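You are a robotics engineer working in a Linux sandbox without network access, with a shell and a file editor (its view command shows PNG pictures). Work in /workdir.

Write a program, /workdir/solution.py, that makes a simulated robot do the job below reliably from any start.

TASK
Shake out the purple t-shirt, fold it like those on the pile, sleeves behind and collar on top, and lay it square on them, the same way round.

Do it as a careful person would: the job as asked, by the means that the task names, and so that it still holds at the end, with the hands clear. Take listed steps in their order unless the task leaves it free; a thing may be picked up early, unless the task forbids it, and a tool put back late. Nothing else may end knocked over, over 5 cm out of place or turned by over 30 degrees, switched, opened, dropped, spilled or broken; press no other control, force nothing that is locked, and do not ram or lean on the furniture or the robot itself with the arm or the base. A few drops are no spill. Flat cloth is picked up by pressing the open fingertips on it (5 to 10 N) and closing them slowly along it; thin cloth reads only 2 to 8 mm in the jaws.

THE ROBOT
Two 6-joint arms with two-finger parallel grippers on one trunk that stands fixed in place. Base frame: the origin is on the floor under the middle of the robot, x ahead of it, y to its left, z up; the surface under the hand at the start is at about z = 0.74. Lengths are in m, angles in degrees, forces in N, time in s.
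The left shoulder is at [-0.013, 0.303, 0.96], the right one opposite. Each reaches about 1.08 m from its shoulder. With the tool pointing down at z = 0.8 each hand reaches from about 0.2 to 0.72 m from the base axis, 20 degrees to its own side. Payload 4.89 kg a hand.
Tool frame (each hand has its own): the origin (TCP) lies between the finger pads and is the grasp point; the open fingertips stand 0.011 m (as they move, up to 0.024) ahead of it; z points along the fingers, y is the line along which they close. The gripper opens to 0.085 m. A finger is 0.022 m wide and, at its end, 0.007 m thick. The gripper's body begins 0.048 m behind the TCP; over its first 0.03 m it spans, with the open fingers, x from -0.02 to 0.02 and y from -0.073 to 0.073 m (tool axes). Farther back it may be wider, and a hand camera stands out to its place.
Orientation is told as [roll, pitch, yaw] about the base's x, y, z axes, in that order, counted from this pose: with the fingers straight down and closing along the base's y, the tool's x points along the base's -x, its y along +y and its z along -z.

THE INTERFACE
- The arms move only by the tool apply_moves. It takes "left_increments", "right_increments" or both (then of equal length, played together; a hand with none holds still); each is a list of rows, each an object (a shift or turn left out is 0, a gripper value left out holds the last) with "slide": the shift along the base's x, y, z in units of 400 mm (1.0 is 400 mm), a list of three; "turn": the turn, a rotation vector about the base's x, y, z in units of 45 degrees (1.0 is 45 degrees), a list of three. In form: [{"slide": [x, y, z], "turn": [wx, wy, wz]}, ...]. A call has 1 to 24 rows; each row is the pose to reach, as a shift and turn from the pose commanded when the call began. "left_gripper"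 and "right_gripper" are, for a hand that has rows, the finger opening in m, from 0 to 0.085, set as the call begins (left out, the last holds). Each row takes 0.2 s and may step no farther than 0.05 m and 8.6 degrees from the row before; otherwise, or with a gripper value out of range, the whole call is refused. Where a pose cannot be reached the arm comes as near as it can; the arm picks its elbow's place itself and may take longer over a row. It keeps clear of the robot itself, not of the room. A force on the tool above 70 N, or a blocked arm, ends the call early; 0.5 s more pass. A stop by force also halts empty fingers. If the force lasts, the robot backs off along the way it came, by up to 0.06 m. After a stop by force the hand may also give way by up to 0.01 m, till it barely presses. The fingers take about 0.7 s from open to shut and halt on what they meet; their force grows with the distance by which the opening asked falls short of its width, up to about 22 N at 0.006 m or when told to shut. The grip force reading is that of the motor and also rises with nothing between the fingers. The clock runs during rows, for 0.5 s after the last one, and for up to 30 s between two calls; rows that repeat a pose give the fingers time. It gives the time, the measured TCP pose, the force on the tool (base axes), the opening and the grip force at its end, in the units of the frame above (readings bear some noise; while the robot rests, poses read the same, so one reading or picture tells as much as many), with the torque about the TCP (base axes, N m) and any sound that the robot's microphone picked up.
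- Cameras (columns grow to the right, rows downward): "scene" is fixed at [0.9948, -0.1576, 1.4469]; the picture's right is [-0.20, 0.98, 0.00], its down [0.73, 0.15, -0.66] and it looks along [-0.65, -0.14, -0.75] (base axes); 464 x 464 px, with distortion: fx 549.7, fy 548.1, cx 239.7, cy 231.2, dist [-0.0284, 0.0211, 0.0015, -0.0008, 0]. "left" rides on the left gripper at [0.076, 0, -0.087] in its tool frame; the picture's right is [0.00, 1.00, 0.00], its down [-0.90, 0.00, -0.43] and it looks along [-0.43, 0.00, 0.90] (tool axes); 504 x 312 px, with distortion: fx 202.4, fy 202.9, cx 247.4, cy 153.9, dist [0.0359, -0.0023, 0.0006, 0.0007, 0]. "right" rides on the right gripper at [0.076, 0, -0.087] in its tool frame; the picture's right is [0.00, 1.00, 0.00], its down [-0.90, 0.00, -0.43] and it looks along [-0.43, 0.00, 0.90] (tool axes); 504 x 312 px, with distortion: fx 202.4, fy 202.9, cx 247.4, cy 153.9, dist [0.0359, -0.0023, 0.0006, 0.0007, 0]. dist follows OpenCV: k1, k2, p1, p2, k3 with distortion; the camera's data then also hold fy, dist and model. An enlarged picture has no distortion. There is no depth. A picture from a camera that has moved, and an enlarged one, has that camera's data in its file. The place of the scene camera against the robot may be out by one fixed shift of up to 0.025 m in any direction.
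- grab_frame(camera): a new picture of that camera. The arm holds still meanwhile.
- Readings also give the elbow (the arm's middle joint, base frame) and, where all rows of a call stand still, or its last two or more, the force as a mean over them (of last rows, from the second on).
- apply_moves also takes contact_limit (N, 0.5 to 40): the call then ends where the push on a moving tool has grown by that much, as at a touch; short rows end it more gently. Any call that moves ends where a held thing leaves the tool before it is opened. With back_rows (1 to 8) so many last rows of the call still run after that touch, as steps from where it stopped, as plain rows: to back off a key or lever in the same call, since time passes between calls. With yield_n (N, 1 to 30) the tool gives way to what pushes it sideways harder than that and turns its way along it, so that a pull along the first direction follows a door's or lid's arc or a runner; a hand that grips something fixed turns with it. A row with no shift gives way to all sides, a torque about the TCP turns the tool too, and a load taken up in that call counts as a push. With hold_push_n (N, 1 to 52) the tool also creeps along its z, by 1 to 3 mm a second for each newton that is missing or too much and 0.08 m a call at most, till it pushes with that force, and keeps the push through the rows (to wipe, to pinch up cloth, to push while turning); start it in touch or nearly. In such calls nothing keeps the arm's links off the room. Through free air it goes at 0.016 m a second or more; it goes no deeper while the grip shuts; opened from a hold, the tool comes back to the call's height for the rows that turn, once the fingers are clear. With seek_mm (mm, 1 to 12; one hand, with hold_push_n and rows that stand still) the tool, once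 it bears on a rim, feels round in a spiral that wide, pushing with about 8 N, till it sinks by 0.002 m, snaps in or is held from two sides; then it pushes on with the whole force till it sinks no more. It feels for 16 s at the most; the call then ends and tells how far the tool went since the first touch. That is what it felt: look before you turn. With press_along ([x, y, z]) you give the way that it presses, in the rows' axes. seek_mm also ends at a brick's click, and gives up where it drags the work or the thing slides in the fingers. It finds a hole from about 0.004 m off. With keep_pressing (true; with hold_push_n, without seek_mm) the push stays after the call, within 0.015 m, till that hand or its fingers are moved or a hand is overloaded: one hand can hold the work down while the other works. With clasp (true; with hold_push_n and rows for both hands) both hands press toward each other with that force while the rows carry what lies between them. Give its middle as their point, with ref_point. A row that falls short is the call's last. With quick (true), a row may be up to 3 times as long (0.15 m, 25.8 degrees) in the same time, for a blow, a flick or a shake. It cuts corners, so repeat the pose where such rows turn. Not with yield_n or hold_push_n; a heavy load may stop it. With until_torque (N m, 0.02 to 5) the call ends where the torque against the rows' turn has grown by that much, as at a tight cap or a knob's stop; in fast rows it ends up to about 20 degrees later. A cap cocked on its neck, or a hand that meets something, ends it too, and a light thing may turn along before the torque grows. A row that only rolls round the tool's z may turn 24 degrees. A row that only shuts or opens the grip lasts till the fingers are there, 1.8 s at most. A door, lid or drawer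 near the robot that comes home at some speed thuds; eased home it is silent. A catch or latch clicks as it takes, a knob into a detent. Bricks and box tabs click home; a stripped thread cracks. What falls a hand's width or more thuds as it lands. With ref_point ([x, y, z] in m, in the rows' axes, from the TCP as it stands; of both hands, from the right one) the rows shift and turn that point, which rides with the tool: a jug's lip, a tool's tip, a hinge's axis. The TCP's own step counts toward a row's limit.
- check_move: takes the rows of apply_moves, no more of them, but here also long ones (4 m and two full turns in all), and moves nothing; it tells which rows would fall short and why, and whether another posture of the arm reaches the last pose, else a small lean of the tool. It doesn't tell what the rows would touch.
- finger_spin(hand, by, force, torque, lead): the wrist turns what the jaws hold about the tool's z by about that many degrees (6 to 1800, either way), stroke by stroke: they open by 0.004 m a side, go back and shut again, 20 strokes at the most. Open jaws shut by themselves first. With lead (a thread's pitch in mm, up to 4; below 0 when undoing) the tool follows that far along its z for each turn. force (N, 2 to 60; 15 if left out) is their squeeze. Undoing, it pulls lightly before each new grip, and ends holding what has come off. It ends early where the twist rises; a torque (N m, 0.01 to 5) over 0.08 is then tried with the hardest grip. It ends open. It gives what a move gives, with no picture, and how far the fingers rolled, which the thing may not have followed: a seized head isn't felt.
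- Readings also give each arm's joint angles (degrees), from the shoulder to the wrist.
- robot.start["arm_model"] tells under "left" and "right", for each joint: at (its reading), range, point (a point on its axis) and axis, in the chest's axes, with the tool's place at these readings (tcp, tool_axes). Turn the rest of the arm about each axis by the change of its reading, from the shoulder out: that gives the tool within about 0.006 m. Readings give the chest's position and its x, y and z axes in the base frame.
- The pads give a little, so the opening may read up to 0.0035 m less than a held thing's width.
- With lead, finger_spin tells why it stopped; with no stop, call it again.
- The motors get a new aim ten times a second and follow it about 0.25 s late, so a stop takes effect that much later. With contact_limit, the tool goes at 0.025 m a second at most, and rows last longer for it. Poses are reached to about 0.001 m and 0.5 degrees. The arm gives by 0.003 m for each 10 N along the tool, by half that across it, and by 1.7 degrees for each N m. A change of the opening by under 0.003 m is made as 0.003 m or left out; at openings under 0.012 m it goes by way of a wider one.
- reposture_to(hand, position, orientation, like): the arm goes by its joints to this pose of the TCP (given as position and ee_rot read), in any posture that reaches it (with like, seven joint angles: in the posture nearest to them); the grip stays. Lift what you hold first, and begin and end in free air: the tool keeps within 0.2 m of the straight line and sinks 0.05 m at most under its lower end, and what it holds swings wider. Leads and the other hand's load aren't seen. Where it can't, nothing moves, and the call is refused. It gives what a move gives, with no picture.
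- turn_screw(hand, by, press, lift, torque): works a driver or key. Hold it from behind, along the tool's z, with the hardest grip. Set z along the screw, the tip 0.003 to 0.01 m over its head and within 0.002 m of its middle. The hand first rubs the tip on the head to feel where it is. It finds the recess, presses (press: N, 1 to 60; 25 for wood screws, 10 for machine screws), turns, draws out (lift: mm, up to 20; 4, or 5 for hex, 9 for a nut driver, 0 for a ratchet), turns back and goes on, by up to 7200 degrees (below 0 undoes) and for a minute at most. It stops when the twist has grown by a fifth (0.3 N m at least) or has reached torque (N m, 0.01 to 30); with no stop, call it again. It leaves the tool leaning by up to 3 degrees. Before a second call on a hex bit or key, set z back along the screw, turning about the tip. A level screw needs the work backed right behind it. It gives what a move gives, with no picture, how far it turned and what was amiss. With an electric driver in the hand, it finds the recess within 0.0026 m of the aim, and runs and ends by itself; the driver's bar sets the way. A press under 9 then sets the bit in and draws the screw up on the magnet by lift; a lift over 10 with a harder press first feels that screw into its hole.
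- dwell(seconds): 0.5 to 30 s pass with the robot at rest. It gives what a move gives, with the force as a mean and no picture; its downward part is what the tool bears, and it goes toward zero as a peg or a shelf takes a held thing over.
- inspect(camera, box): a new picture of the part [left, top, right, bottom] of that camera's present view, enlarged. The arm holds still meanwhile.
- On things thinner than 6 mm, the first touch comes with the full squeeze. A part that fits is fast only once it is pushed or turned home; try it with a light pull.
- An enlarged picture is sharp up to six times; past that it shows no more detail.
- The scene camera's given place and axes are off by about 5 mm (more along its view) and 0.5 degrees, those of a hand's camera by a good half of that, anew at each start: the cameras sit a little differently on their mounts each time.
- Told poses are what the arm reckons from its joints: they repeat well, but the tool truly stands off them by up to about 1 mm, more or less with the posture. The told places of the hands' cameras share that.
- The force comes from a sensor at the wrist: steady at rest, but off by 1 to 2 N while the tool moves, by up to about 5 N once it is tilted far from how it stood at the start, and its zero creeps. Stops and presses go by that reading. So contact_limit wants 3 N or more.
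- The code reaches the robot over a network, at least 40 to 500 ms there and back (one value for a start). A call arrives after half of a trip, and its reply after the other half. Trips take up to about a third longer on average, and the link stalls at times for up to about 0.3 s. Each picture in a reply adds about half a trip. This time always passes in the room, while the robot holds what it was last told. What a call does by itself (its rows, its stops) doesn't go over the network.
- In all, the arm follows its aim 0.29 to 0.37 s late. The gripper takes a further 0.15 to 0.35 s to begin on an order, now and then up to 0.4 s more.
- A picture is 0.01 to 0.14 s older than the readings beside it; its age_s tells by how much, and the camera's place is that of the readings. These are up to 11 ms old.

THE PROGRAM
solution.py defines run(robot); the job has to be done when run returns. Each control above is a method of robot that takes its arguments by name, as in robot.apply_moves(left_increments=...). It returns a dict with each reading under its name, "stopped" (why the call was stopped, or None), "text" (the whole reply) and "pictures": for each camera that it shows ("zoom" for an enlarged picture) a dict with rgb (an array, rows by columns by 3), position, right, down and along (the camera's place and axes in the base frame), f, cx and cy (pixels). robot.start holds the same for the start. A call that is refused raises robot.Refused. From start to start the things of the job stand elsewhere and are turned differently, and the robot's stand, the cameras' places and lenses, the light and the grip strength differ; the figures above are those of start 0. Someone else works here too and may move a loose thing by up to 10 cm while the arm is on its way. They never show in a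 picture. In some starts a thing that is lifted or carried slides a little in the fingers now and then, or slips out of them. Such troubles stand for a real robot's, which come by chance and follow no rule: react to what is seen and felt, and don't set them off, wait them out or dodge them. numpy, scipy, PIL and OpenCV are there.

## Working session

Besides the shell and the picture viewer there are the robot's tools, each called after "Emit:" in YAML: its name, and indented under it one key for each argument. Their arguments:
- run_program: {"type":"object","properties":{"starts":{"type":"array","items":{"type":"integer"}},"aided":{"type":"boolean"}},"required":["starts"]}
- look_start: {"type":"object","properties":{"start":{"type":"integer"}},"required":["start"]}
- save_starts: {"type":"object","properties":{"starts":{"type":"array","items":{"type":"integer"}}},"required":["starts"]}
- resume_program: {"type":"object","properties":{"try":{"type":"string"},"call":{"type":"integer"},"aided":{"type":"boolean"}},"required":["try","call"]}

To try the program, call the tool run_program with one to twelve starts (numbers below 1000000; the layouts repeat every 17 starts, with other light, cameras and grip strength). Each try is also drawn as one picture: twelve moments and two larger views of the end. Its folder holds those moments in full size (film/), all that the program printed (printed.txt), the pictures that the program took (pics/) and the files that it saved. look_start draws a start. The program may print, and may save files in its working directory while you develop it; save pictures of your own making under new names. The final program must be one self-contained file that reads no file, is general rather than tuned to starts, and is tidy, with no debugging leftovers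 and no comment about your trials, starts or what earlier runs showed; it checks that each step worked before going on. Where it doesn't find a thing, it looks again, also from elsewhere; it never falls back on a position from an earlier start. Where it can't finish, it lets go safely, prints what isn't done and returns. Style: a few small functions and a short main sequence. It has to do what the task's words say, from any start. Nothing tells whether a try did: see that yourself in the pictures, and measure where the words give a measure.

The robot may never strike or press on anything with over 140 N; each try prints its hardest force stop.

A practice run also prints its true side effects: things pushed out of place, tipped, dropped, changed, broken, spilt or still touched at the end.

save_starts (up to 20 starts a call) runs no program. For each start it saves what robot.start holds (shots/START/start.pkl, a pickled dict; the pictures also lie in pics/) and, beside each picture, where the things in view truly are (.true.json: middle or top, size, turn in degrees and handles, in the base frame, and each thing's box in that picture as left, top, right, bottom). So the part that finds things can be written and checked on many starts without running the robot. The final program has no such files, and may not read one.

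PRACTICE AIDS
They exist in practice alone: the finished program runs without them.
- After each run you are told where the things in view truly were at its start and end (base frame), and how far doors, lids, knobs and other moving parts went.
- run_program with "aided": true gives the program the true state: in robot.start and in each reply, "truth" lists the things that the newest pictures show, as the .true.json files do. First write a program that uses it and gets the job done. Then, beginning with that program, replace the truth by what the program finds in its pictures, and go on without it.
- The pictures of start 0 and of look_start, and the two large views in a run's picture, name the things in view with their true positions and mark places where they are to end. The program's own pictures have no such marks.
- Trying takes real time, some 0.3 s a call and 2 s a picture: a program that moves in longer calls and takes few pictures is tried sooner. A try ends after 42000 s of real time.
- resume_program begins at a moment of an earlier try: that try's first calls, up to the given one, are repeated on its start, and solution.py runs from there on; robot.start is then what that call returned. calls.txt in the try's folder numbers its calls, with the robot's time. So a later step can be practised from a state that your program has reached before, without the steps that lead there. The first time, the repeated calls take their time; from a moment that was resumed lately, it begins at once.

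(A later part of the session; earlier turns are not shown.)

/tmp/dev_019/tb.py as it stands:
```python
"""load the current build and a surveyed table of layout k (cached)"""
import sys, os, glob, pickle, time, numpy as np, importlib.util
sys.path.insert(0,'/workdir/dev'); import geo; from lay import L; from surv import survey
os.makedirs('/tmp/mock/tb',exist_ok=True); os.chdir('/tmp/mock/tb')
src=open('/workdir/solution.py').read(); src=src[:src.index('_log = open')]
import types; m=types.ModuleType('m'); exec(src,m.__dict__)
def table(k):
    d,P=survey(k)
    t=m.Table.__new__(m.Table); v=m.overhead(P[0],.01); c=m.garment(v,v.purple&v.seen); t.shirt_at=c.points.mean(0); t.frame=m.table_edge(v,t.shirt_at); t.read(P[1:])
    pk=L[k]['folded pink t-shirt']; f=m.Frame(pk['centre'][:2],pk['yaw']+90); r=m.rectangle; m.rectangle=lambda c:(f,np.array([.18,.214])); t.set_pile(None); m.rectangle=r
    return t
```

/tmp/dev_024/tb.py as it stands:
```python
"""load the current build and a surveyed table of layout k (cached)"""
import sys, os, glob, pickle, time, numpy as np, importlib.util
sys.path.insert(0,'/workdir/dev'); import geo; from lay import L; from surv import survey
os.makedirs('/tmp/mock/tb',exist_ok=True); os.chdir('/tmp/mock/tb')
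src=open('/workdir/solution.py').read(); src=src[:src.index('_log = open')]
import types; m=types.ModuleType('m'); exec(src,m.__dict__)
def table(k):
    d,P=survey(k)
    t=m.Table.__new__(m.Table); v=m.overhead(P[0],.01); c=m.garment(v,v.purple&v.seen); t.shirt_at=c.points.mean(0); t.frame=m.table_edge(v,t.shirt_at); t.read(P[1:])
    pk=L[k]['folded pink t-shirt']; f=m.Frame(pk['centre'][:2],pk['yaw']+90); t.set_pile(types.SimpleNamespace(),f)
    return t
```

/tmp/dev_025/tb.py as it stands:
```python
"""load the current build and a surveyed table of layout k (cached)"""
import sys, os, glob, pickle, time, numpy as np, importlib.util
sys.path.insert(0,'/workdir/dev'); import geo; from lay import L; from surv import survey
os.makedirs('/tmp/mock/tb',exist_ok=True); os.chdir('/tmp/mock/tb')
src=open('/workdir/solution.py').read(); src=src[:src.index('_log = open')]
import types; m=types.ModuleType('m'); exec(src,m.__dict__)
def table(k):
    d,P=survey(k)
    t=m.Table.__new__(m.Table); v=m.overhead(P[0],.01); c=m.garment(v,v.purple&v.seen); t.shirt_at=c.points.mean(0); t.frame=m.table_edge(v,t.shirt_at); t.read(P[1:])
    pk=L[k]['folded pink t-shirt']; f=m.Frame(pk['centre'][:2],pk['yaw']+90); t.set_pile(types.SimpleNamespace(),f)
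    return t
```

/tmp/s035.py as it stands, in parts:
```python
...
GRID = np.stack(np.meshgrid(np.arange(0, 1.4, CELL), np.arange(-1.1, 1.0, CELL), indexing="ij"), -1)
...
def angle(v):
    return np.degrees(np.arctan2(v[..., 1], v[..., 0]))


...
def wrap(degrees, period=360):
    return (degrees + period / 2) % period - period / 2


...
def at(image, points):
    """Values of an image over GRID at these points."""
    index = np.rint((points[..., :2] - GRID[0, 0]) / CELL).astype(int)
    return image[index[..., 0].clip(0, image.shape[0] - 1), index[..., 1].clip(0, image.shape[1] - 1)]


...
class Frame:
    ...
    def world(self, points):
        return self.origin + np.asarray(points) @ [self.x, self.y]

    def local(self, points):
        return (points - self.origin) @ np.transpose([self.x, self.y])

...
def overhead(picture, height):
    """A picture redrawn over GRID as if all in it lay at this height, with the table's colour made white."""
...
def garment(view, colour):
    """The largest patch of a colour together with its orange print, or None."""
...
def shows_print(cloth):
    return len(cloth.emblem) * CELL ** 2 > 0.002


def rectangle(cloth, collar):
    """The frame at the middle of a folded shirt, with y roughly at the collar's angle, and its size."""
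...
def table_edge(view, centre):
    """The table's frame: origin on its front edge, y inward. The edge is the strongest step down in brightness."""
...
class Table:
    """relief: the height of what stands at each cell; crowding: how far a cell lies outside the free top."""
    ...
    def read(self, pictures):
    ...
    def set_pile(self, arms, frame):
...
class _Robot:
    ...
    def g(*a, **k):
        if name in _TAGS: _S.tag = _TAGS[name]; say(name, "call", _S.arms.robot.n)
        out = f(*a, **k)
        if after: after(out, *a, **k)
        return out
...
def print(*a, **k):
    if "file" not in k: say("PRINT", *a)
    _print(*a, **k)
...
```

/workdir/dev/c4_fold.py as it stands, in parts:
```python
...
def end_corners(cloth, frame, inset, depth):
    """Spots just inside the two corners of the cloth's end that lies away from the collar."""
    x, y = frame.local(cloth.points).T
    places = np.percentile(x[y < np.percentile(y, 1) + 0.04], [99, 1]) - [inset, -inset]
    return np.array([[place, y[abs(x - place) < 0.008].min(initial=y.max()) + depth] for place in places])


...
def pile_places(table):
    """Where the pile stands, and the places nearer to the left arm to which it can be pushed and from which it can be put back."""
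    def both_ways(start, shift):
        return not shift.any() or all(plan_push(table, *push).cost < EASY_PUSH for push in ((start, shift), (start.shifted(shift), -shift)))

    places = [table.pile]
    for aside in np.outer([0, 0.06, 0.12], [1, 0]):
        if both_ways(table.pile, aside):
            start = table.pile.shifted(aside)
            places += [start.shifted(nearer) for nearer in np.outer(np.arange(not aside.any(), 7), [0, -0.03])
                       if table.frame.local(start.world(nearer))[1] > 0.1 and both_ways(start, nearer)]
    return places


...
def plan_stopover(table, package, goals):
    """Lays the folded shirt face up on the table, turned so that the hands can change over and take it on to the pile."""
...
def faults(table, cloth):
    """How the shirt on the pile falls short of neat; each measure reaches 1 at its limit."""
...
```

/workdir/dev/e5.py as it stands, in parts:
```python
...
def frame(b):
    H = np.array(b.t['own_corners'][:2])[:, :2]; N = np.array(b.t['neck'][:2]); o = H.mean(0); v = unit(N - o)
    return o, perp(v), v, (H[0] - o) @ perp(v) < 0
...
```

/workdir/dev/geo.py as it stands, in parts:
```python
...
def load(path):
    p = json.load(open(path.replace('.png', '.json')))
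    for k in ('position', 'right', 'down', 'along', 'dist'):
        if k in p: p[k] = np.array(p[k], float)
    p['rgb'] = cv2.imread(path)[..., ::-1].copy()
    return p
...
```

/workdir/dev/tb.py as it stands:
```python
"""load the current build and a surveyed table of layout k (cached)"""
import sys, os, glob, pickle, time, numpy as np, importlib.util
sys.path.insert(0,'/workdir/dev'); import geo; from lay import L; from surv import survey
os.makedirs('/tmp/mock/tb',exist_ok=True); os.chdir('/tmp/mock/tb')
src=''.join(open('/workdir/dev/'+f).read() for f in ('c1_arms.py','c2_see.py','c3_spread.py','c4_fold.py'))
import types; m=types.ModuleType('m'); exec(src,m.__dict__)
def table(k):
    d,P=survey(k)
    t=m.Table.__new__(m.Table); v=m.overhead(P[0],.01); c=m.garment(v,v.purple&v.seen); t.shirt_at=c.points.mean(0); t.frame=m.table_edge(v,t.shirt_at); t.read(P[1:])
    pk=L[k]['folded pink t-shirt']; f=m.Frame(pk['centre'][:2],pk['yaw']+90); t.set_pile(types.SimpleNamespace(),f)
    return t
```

View /workdir/v/a.png

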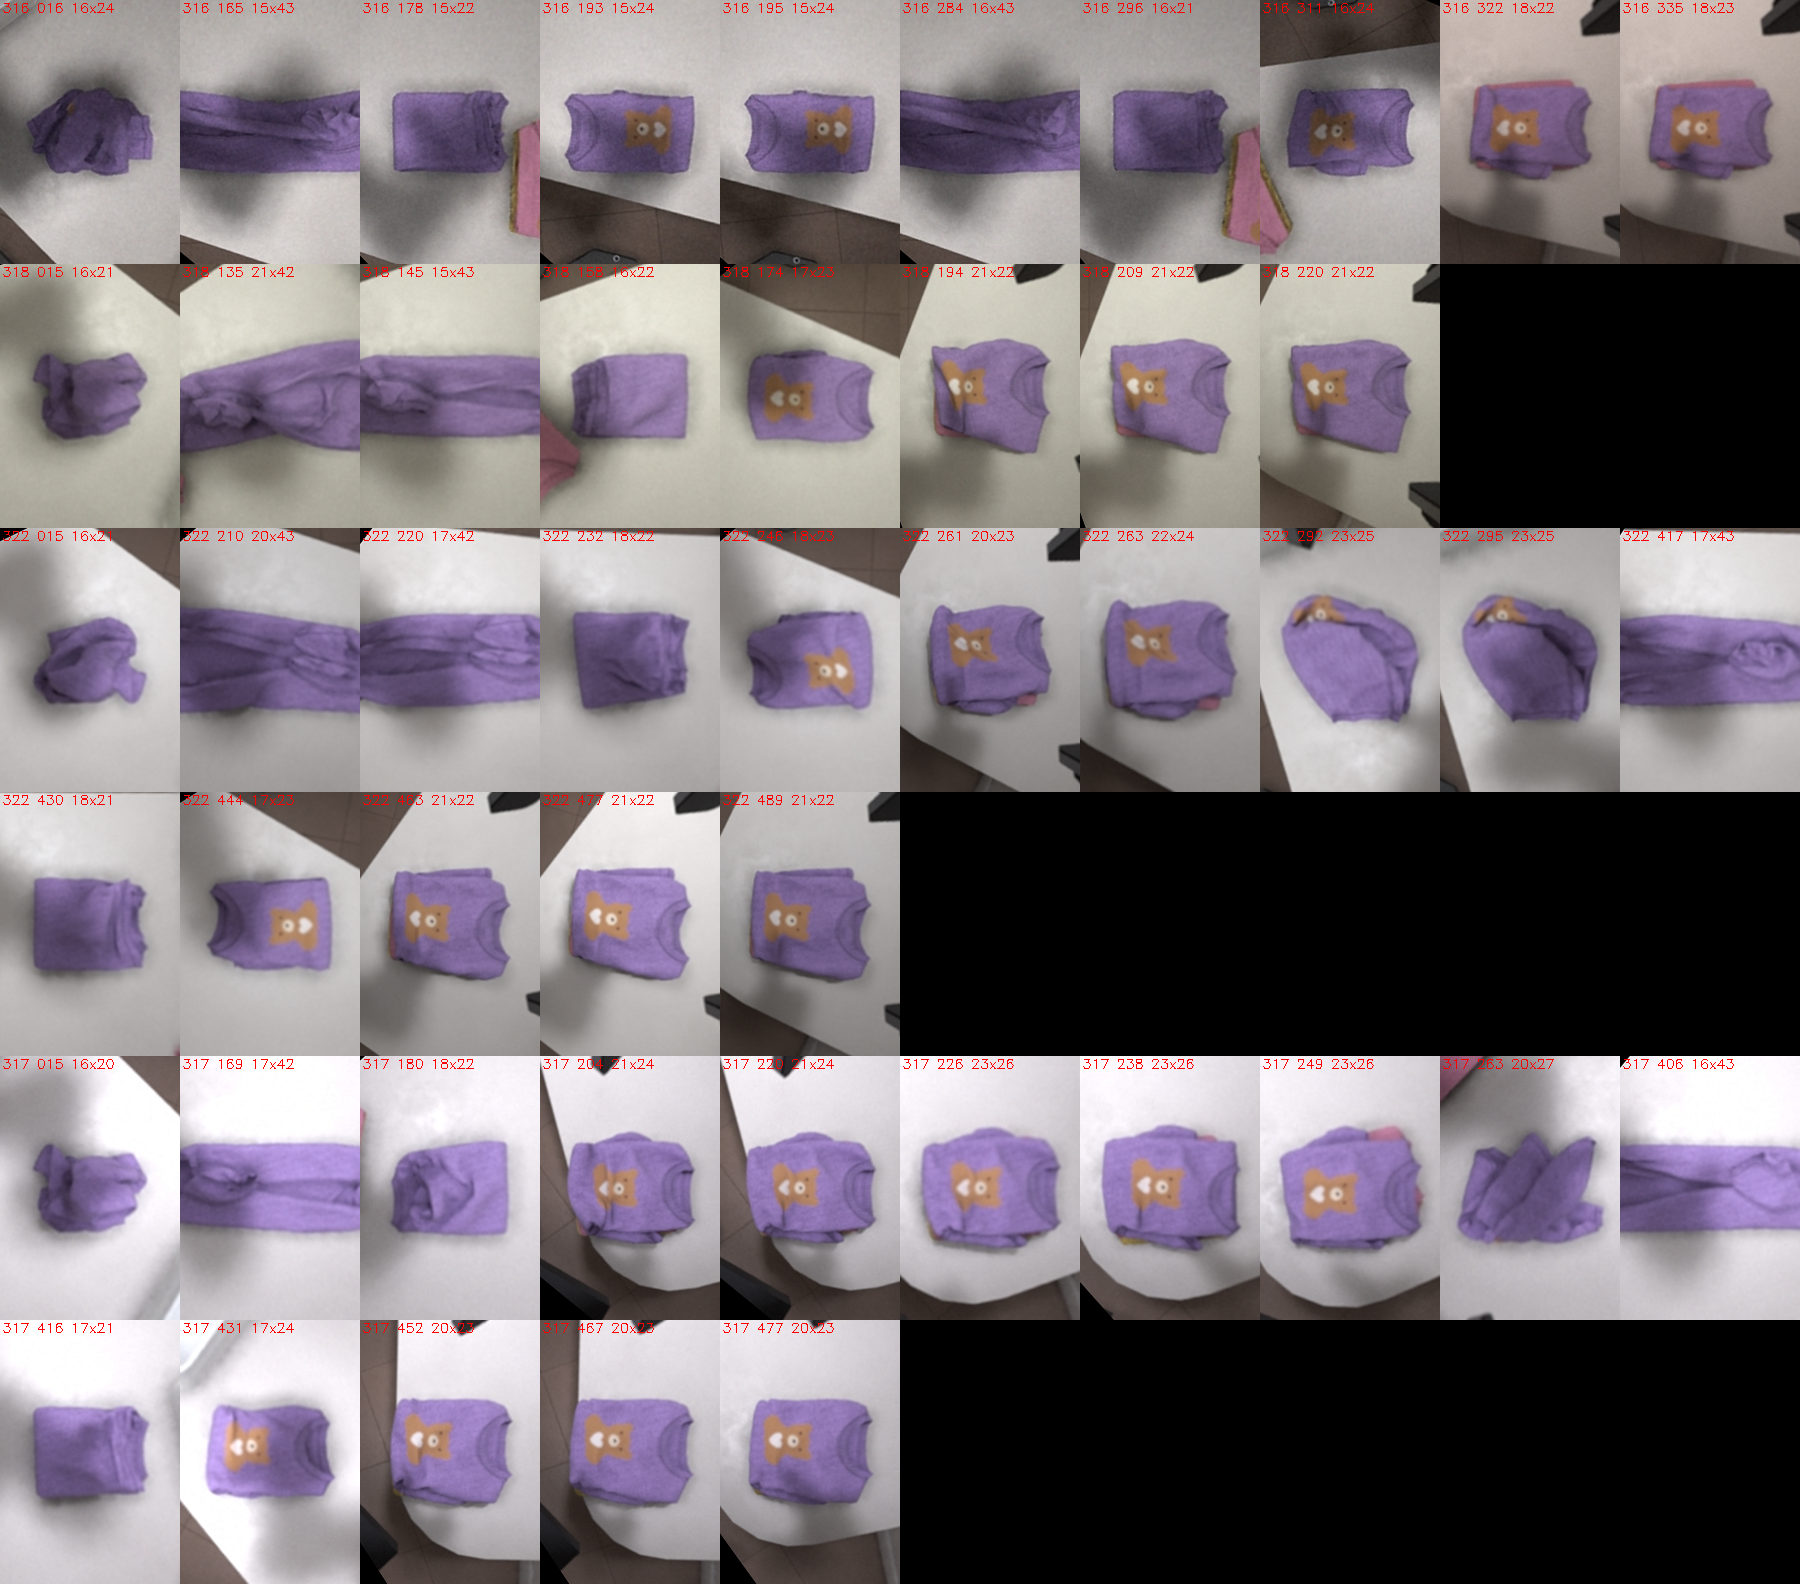

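View /workdir/v/b.png

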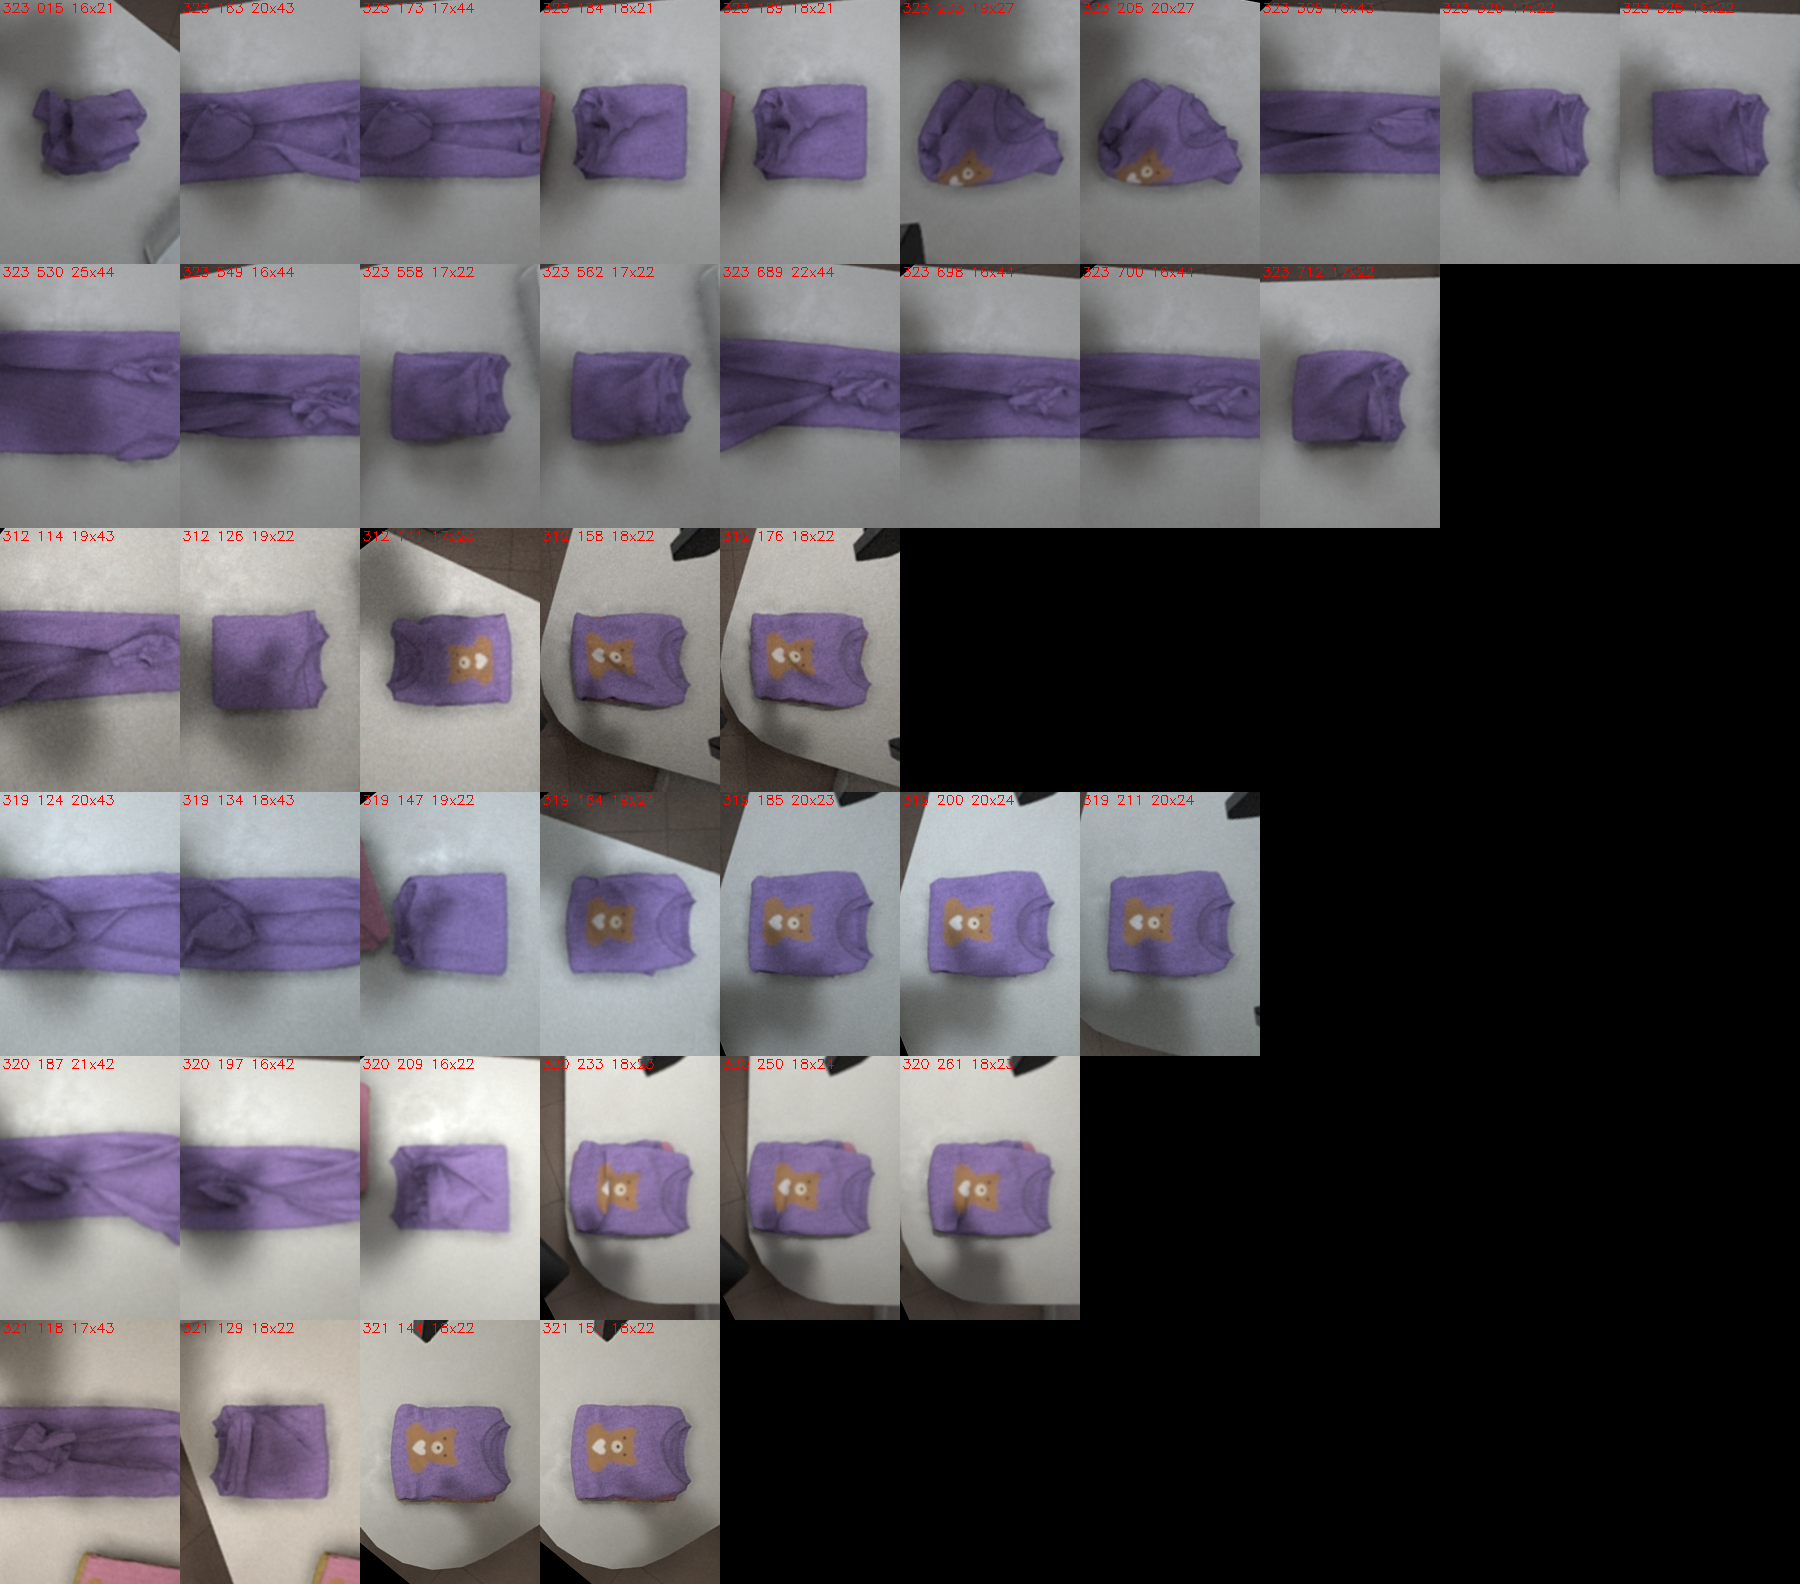

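```bash
cd /workdir; cat > dev/t_323.py <<'E'
from t_p import *
from types import SimpleNamespace as N
def pics(run):
    d=f'/workdir/runs/{run}/'; return {int(os.path.basename(p).split('_')[0]):p for p in sorted(glob.glob(d+'pics/*.png'),key=lambda p:int(os.path.basename(p).split('_')[0])) if not os.path.basename(p).startswith('000')}
def real_table(run,pile_pic=None):
    Q=pics(run); ks=list(Q); P=[geo.load(Q[k]) for k in ks[:8]]
    i=next(i for i,p in enumerate(P) if (lambda v:(lambda c:c and c.whole)(m.garment(v,v.purple&v.seen)))(m.overhead(p,.01)))
    t=m.Table.__new__(m.Table); v=m.overhead(P[i],.01); c=m.garment(v,v.purple&v.seen); t.shirt_at=c.points.mean(0); t.frame=m.table_edge(v,t.shirt_at); t.read(P[i+1:i+4])
    see_pile(t,geo.load(Q[pile_pic]) if pile_pic else P[i+4]); return t,Q
def see_pile(t,P):
    v=m.overhead(P,m.PILE_HEIGHT-.012); c=m.garment(v,v.pink&v.seen)
    f,t.pile_size=m.rectangle(c,m.angle(c.points.mean(0)-c.emblem.mean(0))); t.set_pile(N(),f)
def package(P,a):
    v=m.overhead(P,.014); c=m.garment(v,v.purple&v.seen); f,size=m.rectangle(c,a)
    return N(frame=f,size=size,corners=m.end_corners(c,f,.02,m.STACK_BITE/2-.006),face_down=not m.shows_print(c))
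CASES={184:-90,320:90,558:90,712:90}
if __name__=='__main__':
  t,Q=real_table('039_start323'); goals=m.pile_places(t)
  print('table',t.frame.origin.round(3),t.frame.angle,'pile',t.pile.origin.round(3),round(t.pile.angle),t.frame.local(t.pile.origin).round(3),t.pile_size.round(3),'goals',[tuple(map(float,t.pile.local(g.origin).round(2))) for g in goals])
  R=t.relief; im=np.dstack([np.clip(R*2500,0,255)]*3).astype(np.uint8); im[R<0]=(80,0,0); im[(t.crowding==0)]=(0,90,0); cv2.imwrite('/workdir/v/a.png',im[::-1,::-1])
  _pp=m.plan_paths; LOG=[]
  def pp(*a):
    o=_pp(*a); LOG.append({h[0]:float(round(p.trouble,3)) for h,p in o.items()}); return o
  m.plan_paths=pp; _ph=m.plan_hang
  def ph(table,package,goal,floor):
    LOG.clear(); o=_ph(table,package,goal,floor)
    if floor==0: print('\n stop',t.frame.local(goal.origin).round(2),round(m.wrap(goal.angle-t.frame.angle)),o and round(o.cost),LOG,end=' -> ',flush=True)
    elif o: print(round(o.cost),end=' ')
    else: print('x' if not LOG else f'({min(max(l.values()) for l in LOG)})',end=' ')
    return o
  m.plan_hang=ph
  for k in map(int,sys.argv[1:]):
    P=package(geo.load(Q[k]),t.frame.angle+CASES[k]); print('\n==',k,t.frame.local(P.frame.origin).round(2),round(m.wrap(P.frame.angle-t.frame.angle)),P.size.round(3))
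    r=m.plan_stopover(t,P,goals); print('\n',r and r.cost)
E
cd dev; export OMP_NUM_THREADS=1; (timeout 300 python3 t_323.py 184 > /tmp/a.txt 2>&1 & timeout 300 python3 t_323.py 320 > /tmp/b.txt 2>&1; wait); cat /tmp/a.txt /tmp/b.txt | tr -d "'"
```

```text
table [ 0.576 -0.205] -45.41184157130611 pile [ 0.449 -0.656] -63 [-0.407  0.233] [0.178 0.211] goals [(0.0, 0.0), (-0.0, -0.03), (-0.0, -0.06), (-0.0, -0.09), (-0.0, -0.12), (0.06, 0.0), (0.06, -0.03), (0.06, -0.06), (0.06, -0.09), (0.06, -0.12), (0.06, -0.15), (0.12, -0.0), (0.12, -0.03), (0.12, -0.06), (0.12, -0.09), (0.12, -0.12), (0.12, -0.15)]

== 184 [-0.16  0.25] -94 [0.175 0.207]

 stop [-0.07  0.14] -80 None [{r: 0.0, l: 0.026}] -> 
 stop [-0.01  0.12] 100 52 [{r: 0.0, l: 0.0}] -> (0.189) (0.159) (0.128) (0.098) (0.068) (0.185) (0.155) (0.124) (0.094) (0.064) (0.034) (0.185) (0.155) (0.125) (0.095) (0.064) 
 stop [0.02 0.16] -70 None [{r: 0.0, l: 0.021}] -> 
 stop [0.05 0.14] 110 64 [{r: 0.0, l: 0.0}] -> (0.186) (0.156) (0.125) (0.095) (0.065) (0.184) (0.153) (0.123) (0.093) (0.063) (0.032) (0.185) (0.155) (0.125) (0.094) (0.064) (0.034) 
 stop [0.05 0.14] 120 70 [{r: 0.0, l: 0.0}] -> (0.186) (0.156) (0.126) (0.095) (0.065) (0.184) (0.153) (0.123) (0.093) (0.063) (0.032) (0.185) (0.154) (0.124) (0.094) (0.064) (0.033) 
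 stop [-0.08  0.15] -90 None [{r: 0.0, l: 0.043}] -> 
 stop [0.04 0.17] -60 None [{r: 0.0, l: 0.079}] -> 
 stop [-0.06  0.12] 90 48 [{r: 0.0, l: 0.0}] -> (0.187) (0.157) (0.127) (0.097) (0.066) (0.187) (0.156) (0.126) (0.096) (0.066) (0.036) (0.185) 
 stop [0.04 0.15] 130 100 [{r: 0.0, l: 0.0}] -> x x x x x x x x x x x x x x x x x 
 stop [-0.06  0.12] -100 None [{r: 0.001, l: 0.059}] -> 
 stop [-0.07  0.14] 80 43 [{r: 0.0, l: 0.0}] -> (0.186) (0.156) (0.125) (0.095) (0.065) (0.184) (0.154) (0.124) (0.093) (0.063) (0.033) 
 stop [0.02 0.18] -50 None [{r: 0.0, l: 0.05}] -> 
 None
table [ 0.576 -0.205] -45.41184157130611 pile [ 0.449 -0.656] -63 [-0.407  0.233] [0.178 0.211] goals [(0.0, 0.0), (-0.0, -0.03), (-0.0, -0.06), (-0.0, -0.09), (-0.0, -0.12), (0.06, 0.0), (0.06, -0.03), (0.06, -0.06), (0.06, -0.09), (0.06, -0.12), (0.06, -0.15), (0.12, -0.0), (0.12, -0.03), (0.12, -0.06), (0.12, -0.09), (0.12, -0.12), (0.12, -0.15)]

== 320 [0.04 0.23] 89 [0.16 0.21]

 stop [-0.07  0.14] -80 32 [{l: 0.0, r: 0.0}] -> x x x x x x x x x x x x 
 stop [-0.01  0.12] 100 1070 [{l: 0.009, r: 0.001}] -> (0.19) (0.16) (0.129) (0.099) (0.069) (0.186) (0.155) (0.125) (0.095) (0.065) (0.035) (0.186) (0.155) (0.125) (0.095) (0.065) 
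 stop [0.02 0.16] -70 59 [{l: 0.0, r: 0.0}] -> (0.187) (0.157) (0.127) (0.096) (0.066) (0.184) (0.154) (0.124) (0.094) (0.063) (0.038) (0.185) (0.155) (0.125) (0.095) (0.064) (0.038) 
 stop [0.05 0.14] 110 None [{l: 0.015, r: 0.0}] -> 
 stop [0.05 0.14] 120 415 [{l: 0.001, r: 0.001}] -> (0.187) (0.157) (0.127) (0.097) (0.066) (0.184) (0.154) (0.124) (0.094) (0.063) (0.033) (0.185) (0.155) (0.124) (0.094) (0.064) (0.034) 
 stop [-0.08  0.15] -90 30 [{l: 0.0, r: 0.0}] -> x x x x x x x x x x x 
 stop [0.04 0.17] -60 103 [{l: 0.0, r: 0.0}] -> (0.187) (0.157) (0.127) (0.097) (0.066) (0.184) (0.154) (0.124) (0.094) (0.063) (0.036) (0.185) (0.155) (0.124) (0.094) (0.064) (0.036) 
 stop [-0.06  0.12] 90 None [{l: 0.02, r: 0.005}] -> 
 stop [0.04 0.15] 130 409 [{l: 0.001, r: 0.0}] -> x x x x x x x x x x x x x x x x x 
 stop [-0.06  0.12] -100 31 [{l: 0.0, r: 0.0}] -> x x x x x x x x x x x x 
 stop [-0.07  0.14] 80 None [{l: 0.043, r: 0.01}] -> 
 stop [0.02 0.18] -50 148 [{l: 0.001, r: 0.001}] -> (0.188) (0.158) (0.127) (0.097) (0.067) (0.186) (0.156) (0.125) (0.095) (0.065) (0.034) (0.187) (0.157) (0.127) (0.097) (0.066) (0.036) 
 None
```

View /workdir/v/a.png

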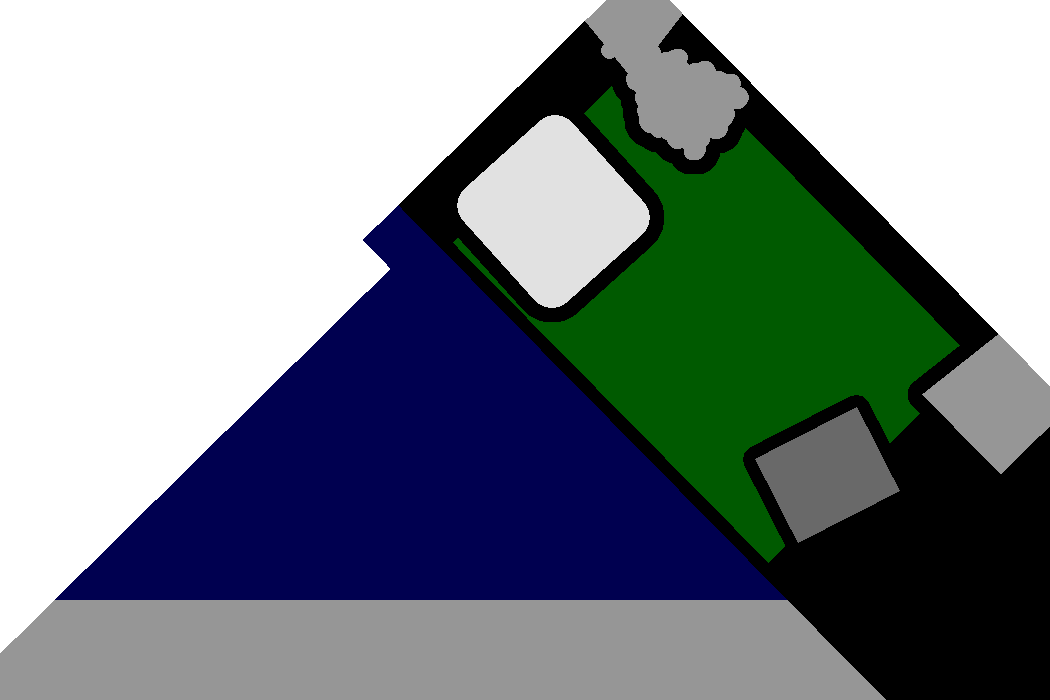

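```bash
cd /workdir; python3 - <<'E'
p='dev/c4_fold.py'; s=open(p).read()
old='''    for aside in np.outer([0, 0.06, 0.12], [1, 0]):'''
new='''    for aside in np.outer([0, 0.06, 0.12, 0.18], [1, 0]):'''
assert old in s; s=s.replace(old,new)
old='''np.arange(not aside.any(), 7), [0, -0.03])
                       if table.frame.local(start.world(nearer))[1] > 0.1 and'''
new='''np.arange(not aside.any(), 11), [0, -0.02])
                       if table.frame.local(start.world(nearer))[1] > 0.09 and'''
assert old in s; s=s.replace(old,new)
open(p,'w').write(s)
E
cat > dev/t_meas.py <<'E'
from t_323 import *
def measures(t,c):
    pk,size=m.rectangle(c,t.pile.angle); o=t.pile.local(c.outline); q=pk.local(c.outline)
    over=(abs(o)-t.pile_size/2).max(0); own=(abs(q)-size/2).max(0)
    full=np.ptp(o,axis=0)-t.pile_size
    spread=[]
    for s in (1,-1):
        x,y=pk.local(c.points).T; e=np.array([(s*x[abs(y-b)<.003]).max(initial=0) for b in np.arange(-size[1]/2+.02,size[1]/2-.035,.005)])
        spread.append((e.max()-np.median(e),np.ptp(e)))
    em=pk.local(c.emblem[m.at(c.gap,c.emblem)<-.008])[:,0].mean()
    return f'size{(100*(size-t.pile_size)).round(1)} full{(100*full).round(1)} over{(100*over).round(1)} own{(100*own).round(1)} peak{100*max(a for a,b in spread):.1f} ptp{100*max(b for a,b in spread):.1f} fill{c.area/size.prod():.3f} emb{100*em:.1f}'
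for run in sys.argv[1:]:
    Q=pics(run); t=N(fixed=np.zeros(m.GRID.shape[:2]),top=np.ones(m.GRID.shape[:2],bool)); t.set_pile=lambda a,f:(setattr(t,'pile',f),setattr(t,'pile_at',f.origin)); n=9
    for k,p in Q.items():
        P=geo.load(p)
        if not 1.15<P['position'][2]<1.27: continue
        v=m.overhead(P,m.PILE_HEIGHT-.012); c=m.garment(v,v.pink&v.seen)
        if c and c.area>.028 and m.shows_print(c): see_pile(t,P); n=0; continue
        v=m.overhead(P,m.PILE_HEIGHT+.015); c=m.garment(v,v.purple&v.seen); n+=1
        if c and n==2 and c.area>.02: print(run[-3:],k,measures(t,c),{a.split()[-1]:float(round(b,2)) for a,b in m.faults(t,c).items()},flush=True)
E
cd dev; export OMP_NUM_THREADS=1; (timeout 500 python3 t_323.py 184 320 > /tmp/a.txt 2>&1 & timeout 500 python3 t_meas.py $(cd ../runs; ls -d 039_start3{12,13,14,15,16,17,18,19,20,21,22} 038_start{36,38,42,43,65,72,79}) > /tmp/b.txt 2>&1; wait); cat /tmp/a.txt | tr -d "'" | sed -E 's/\(0\.(1|0[5-9])[0-9]*\) //g; s/x //g'; cat /tmp/b.txt | tr -d "'"
```

```text
table [ 0.576 -0.205] -45.41184157130611 pile [ 0.449 -0.656] -63 [-0.407  0.233] [0.178 0.211] goals [(0.0, 0.0), (0.0, -0.02), (-0.0, -0.04), (-0.0, -0.06), (-0.0, -0.08), (0.0, -0.1), (-0.0, -0.12), (0.0, -0.14), (0.06, 0.0), (0.06, -0.02), (0.06, -0.04), (0.06, -0.06), (0.06, -0.08), (0.06, -0.1), (0.06, -0.12), (0.06, -0.14), (0.06, -0.16), (0.12, -0.0), (0.12, -0.02), (0.12, -0.04), (0.12, -0.06), (0.12, -0.08), (0.12, -0.1), (0.12, -0.12), (0.12, -0.14), (0.12, -0.16), (0.12, -0.18), (0.18, -0.0), (0.18, -0.02), (0.18, -0.04), (0.18, -0.06), (0.18, -0.08), (0.18, -0.1), (0.18, -0.12), (0.18, -0.14), (0.18, -0.16), (0.18, -0.18), (0.18, -0.2)]

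== 184 [-0.16  0.25] -94 [0.175 0.207]

 stop [-0.07  0.14] -80 None [{r: 0.0, l: 0.026}] -> 
 stop [-0.01  0.12] 100 52 [{r: 0.0, l: 0.0}] -> (0.048) (0.044) (0.024) 
 stop [0.02 0.16] -70 None [{r: 0.0, l: 0.021}] -> 
 stop [0.05 0.14] 110 64 [{r: 0.0, l: 0.0}] -> (0.045) (0.042) (0.022) (0.044) (0.024) 241 
 stop [0.05 0.14] 120 70 [{r: 0.0, l: 0.0}] -> (0.045) (0.042) (0.022) (0.044) (0.023) 281 
 stop [-0.08  0.15] -90 None [{r: 0.0, l: 0.043}] -> 
 stop [0.04 0.17] -60 None [{r: 0.0, l: 0.079}] -> 
 stop [-0.06  0.12] 90 48 [{r: 0.0, l: 0.0}] -> (0.046) (0.046) (0.025) 
 stop [0.04 0.15] 130 100 [{r: 0.0, l: 0.0}] -> 
 stop [-0.06  0.12] -100 None [{r: 0.001, l: 0.059}] -> 
 stop [-0.07  0.14] 80 43 [{r: 0.0, l: 0.0}] -> (0.045) (0.043) (0.023) 
 stop [0.02 0.18] -50 None [{r: 0.0, l: 0.05}] -> 
 595.0018647173583

== 320 [0.04 0.23] 89 [0.16 0.21]

 stop [-0.07  0.14] -80 32 [{l: 0.0, r: 0.0}] -> 
 stop [-0.01  0.12] 100 1070 [{l: 0.009, r: 0.001}] -> (0.049) (0.045) (0.024) 
 stop [0.02 0.16] -70 59 [{l: 0.0, r: 0.0}] -> (0.046) (0.043) (0.038) (0.044) (0.038) (0.038) 
 stop [0.05 0.14] 110 None [{l: 0.015, r: 0.0}] -> 
 stop [0.05 0.14] 120 415 [{l: 0.001, r: 0.001}] -> (0.046) (0.043) (0.023) (0.044) (0.024) 313 
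 stop [-0.08  0.15] -90 30 [{l: 0.0, r: 0.0}] -> 
 stop [0.04 0.17] -60 103 [{l: 0.0, r: 0.0}] -> (0.046) (0.043) (0.036) (0.044) (0.036) (0.036) 
 stop [-0.06  0.12] 90 None [{l: 0.02, r: 0.005}] -> 
 stop [0.04 0.15] 130 409 [{l: 0.001, r: 0.0}] -> 
 stop [-0.06  0.12] -100 31 [{l: 0.0, r: 0.0}] -> 
 stop [-0.07  0.14] 80 None [{l: 0.043, r: 0.01}] -> 
 stop [0.02 0.18] -50 148 [{l: 0.001, r: 0.001}] -> (0.047) (0.045) (0.024) (0.046) (0.026) 606 
 1017.9690698325255
t36 216 size[-0.5  0.1] full[0.4 2. ] over[0.8 2.7] own[0.5 1.1] peak0.6 ptp1.2 fill0.986 emb0.5 {size: 0.47, edges: 0.67, askew: 0.38, ragged: 0.69, middle: 0.73}
t38 182 size[0.6 0.9] full[1.6 2.6] over[0.9 2. ] own[0.6 1. ] peak0.5 ptp1.5 fill0.975 emb1.3 {size: 0.14, edges: 0.27, askew: 0.25, ragged: 0.61, middle: 0.74}
t42 211 size[0.1 0.5] full[0.8 1.5] over[0.6 1.5] own[0.4 0.7] peak0.6 ptp0.9 fill0.990 emb0.4 {size: 0.2, edges: 0.32, askew: 0.0, ragged: 0.46, middle: 0.79}
t43 215 size[0.8 0.6] full[1.9 1.6] over[1.1 0.8] own[0.6 1.1] peak0.8 ptp1.9 fill0.965 emb1.2 {size: 0.08, edges: 0.16, askew: 0.5, ragged: 0.7, middle: 0.78}
t65 209 size[1.3 1. ] full[2.6 2.5] over[1.7 1.4] own[0.5 0.8] peak0.7 ptp2.2 fill0.971 emb-0.3 {size: 0.29, edges: 0.36, askew: 0.5, ragged: 0.49, middle: 0.74}
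t72 168 size[0.6 0.7] full[1.7 2. ] over[1.8 1.8] own[0.6 1. ] peak0.6 ptp1.2 fill0.988 emb-0.4 {size: 0.06, edges: 0.42, askew: 0.12, ragged: 0.65, middle: 0.66}
t79 161 size[1.  0.8] full[3.  1.9] over[1.7 2.1] own[1.4 0.8] peak1.5 ptp2.1 fill0.978 emb0.7 {size: 0.17, edges: 0.61, askew: 0.25, ragged: 0.85, middle: 0.71}
312 176 size[-1.   0.5] full[-0.1  1.8] over[0.  1.6] own[0.5 1. ] peak0.8 ptp1.1 fill0.983 emb0.3 {size: 0.69, edges: 0.47, askew: 0.0, ragged: 0.64, middle: 0.8}
313 172 size[-0.3  0.4] full[0.4 1.4] over[0.9 1.2] own[0.4 0.7] peak0.3 ptp1.0 fill0.998 emb0.3 {size: 0.37, edges: 0.48, askew: 0.12, ragged: 0.45, middle: 0.84}
314 178 size[-0.4  1.3] full[0.6 2.3] over[0.3 1.6] own[0.5 0.7] peak0.6 ptp1.3 fill0.983 emb0.4 {size: 0.41, edges: 0.4, askew: 0.12, ragged: 0.47, middle: 0.79}
315 187 size[0.  0.3] full[0.7 2.2] over[0.8 1.7] own[0.4 1.1] peak0.5 ptp0.9 fill0.987 emb1.1 {size: 0.26, edges: 0.3, askew: 0.25, ragged: 0.71, middle: 0.78}
316 335 size[-1.1  0.7] full[-0.1  2. ] over[1.3 1.2] own[0.7 0.8] peak1.1 ptp2.8 fill0.945 emb0.1 {size: 0.72, edges: 0.9, askew: 0.25, ragged: 0.79, middle: 0.84}
317 220 size[1.9 2. ] full[3.5 3.3] over[2.1 1.7] own[0.9 0.9] peak1.3 ptp3.3 fill0.929 emb0.8 {size: 0.61, edges: 0.52, askew: 0.12, ragged: 1.01, middle: 0.7}
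317 467 size[0.9 0.9] full[1.9 2.3] over[1.4 1.2] own[0.6 1. ] peak0.6 ptp1.8 fill0.982 emb1.9 {size: 0.15, edges: 0.26, askew: 0.12, ragged: 0.64, middle: 0.84}
318 209 size[1.7 0.6] full[3.7 1.5] over[2.2 1.2] own[0.8 1.1] peak1.4 ptp3.2 fill0.933 emb0.7 {size: 0.49, edges: 0.57, askew: 0.75, ragged: 0.95, middle: 0.65}
319 200 size[1.1 1.5] full[2.  3.1] over[1.2 1.9] own[0.5 1. ] peak0.6 ptp1.5 fill0.984 emb0.6 {size: 0.38, edges: 0.51, askew: 0.12, ragged: 0.63, middle: 0.66}
320 250 size[-0.5  1.6] full[0.3 2.8] over[0.3 1.5] own[0.7 0.6] peak0.7 ptp1.7 fill0.979 emb-0.1 {size: 0.48, edges: 0.3400000035762787, askew: 0.5, ragged: 0.43, middle: 0.77}
321 157 size[-0.5  0.1] full[0.3 1.3] over[0.4 0.7] own[0.3 0.7] peak0.2 ptp0.7 fill0.992 emb0.9 {size: 0.47, edges: 0.37, askew: 0.25, ragged: 0.46, middle: 0.77}
322 477 size[2.  0.2] full[3.2 1.7] over[1.8 1.4] own[0.7 0.8] peak1.3 ptp3.2 fill0.950 emb0.5 {size: 0.61, edges: 0.43, askew: 0.38, ragged: 0.71, middle: 0.69}
```

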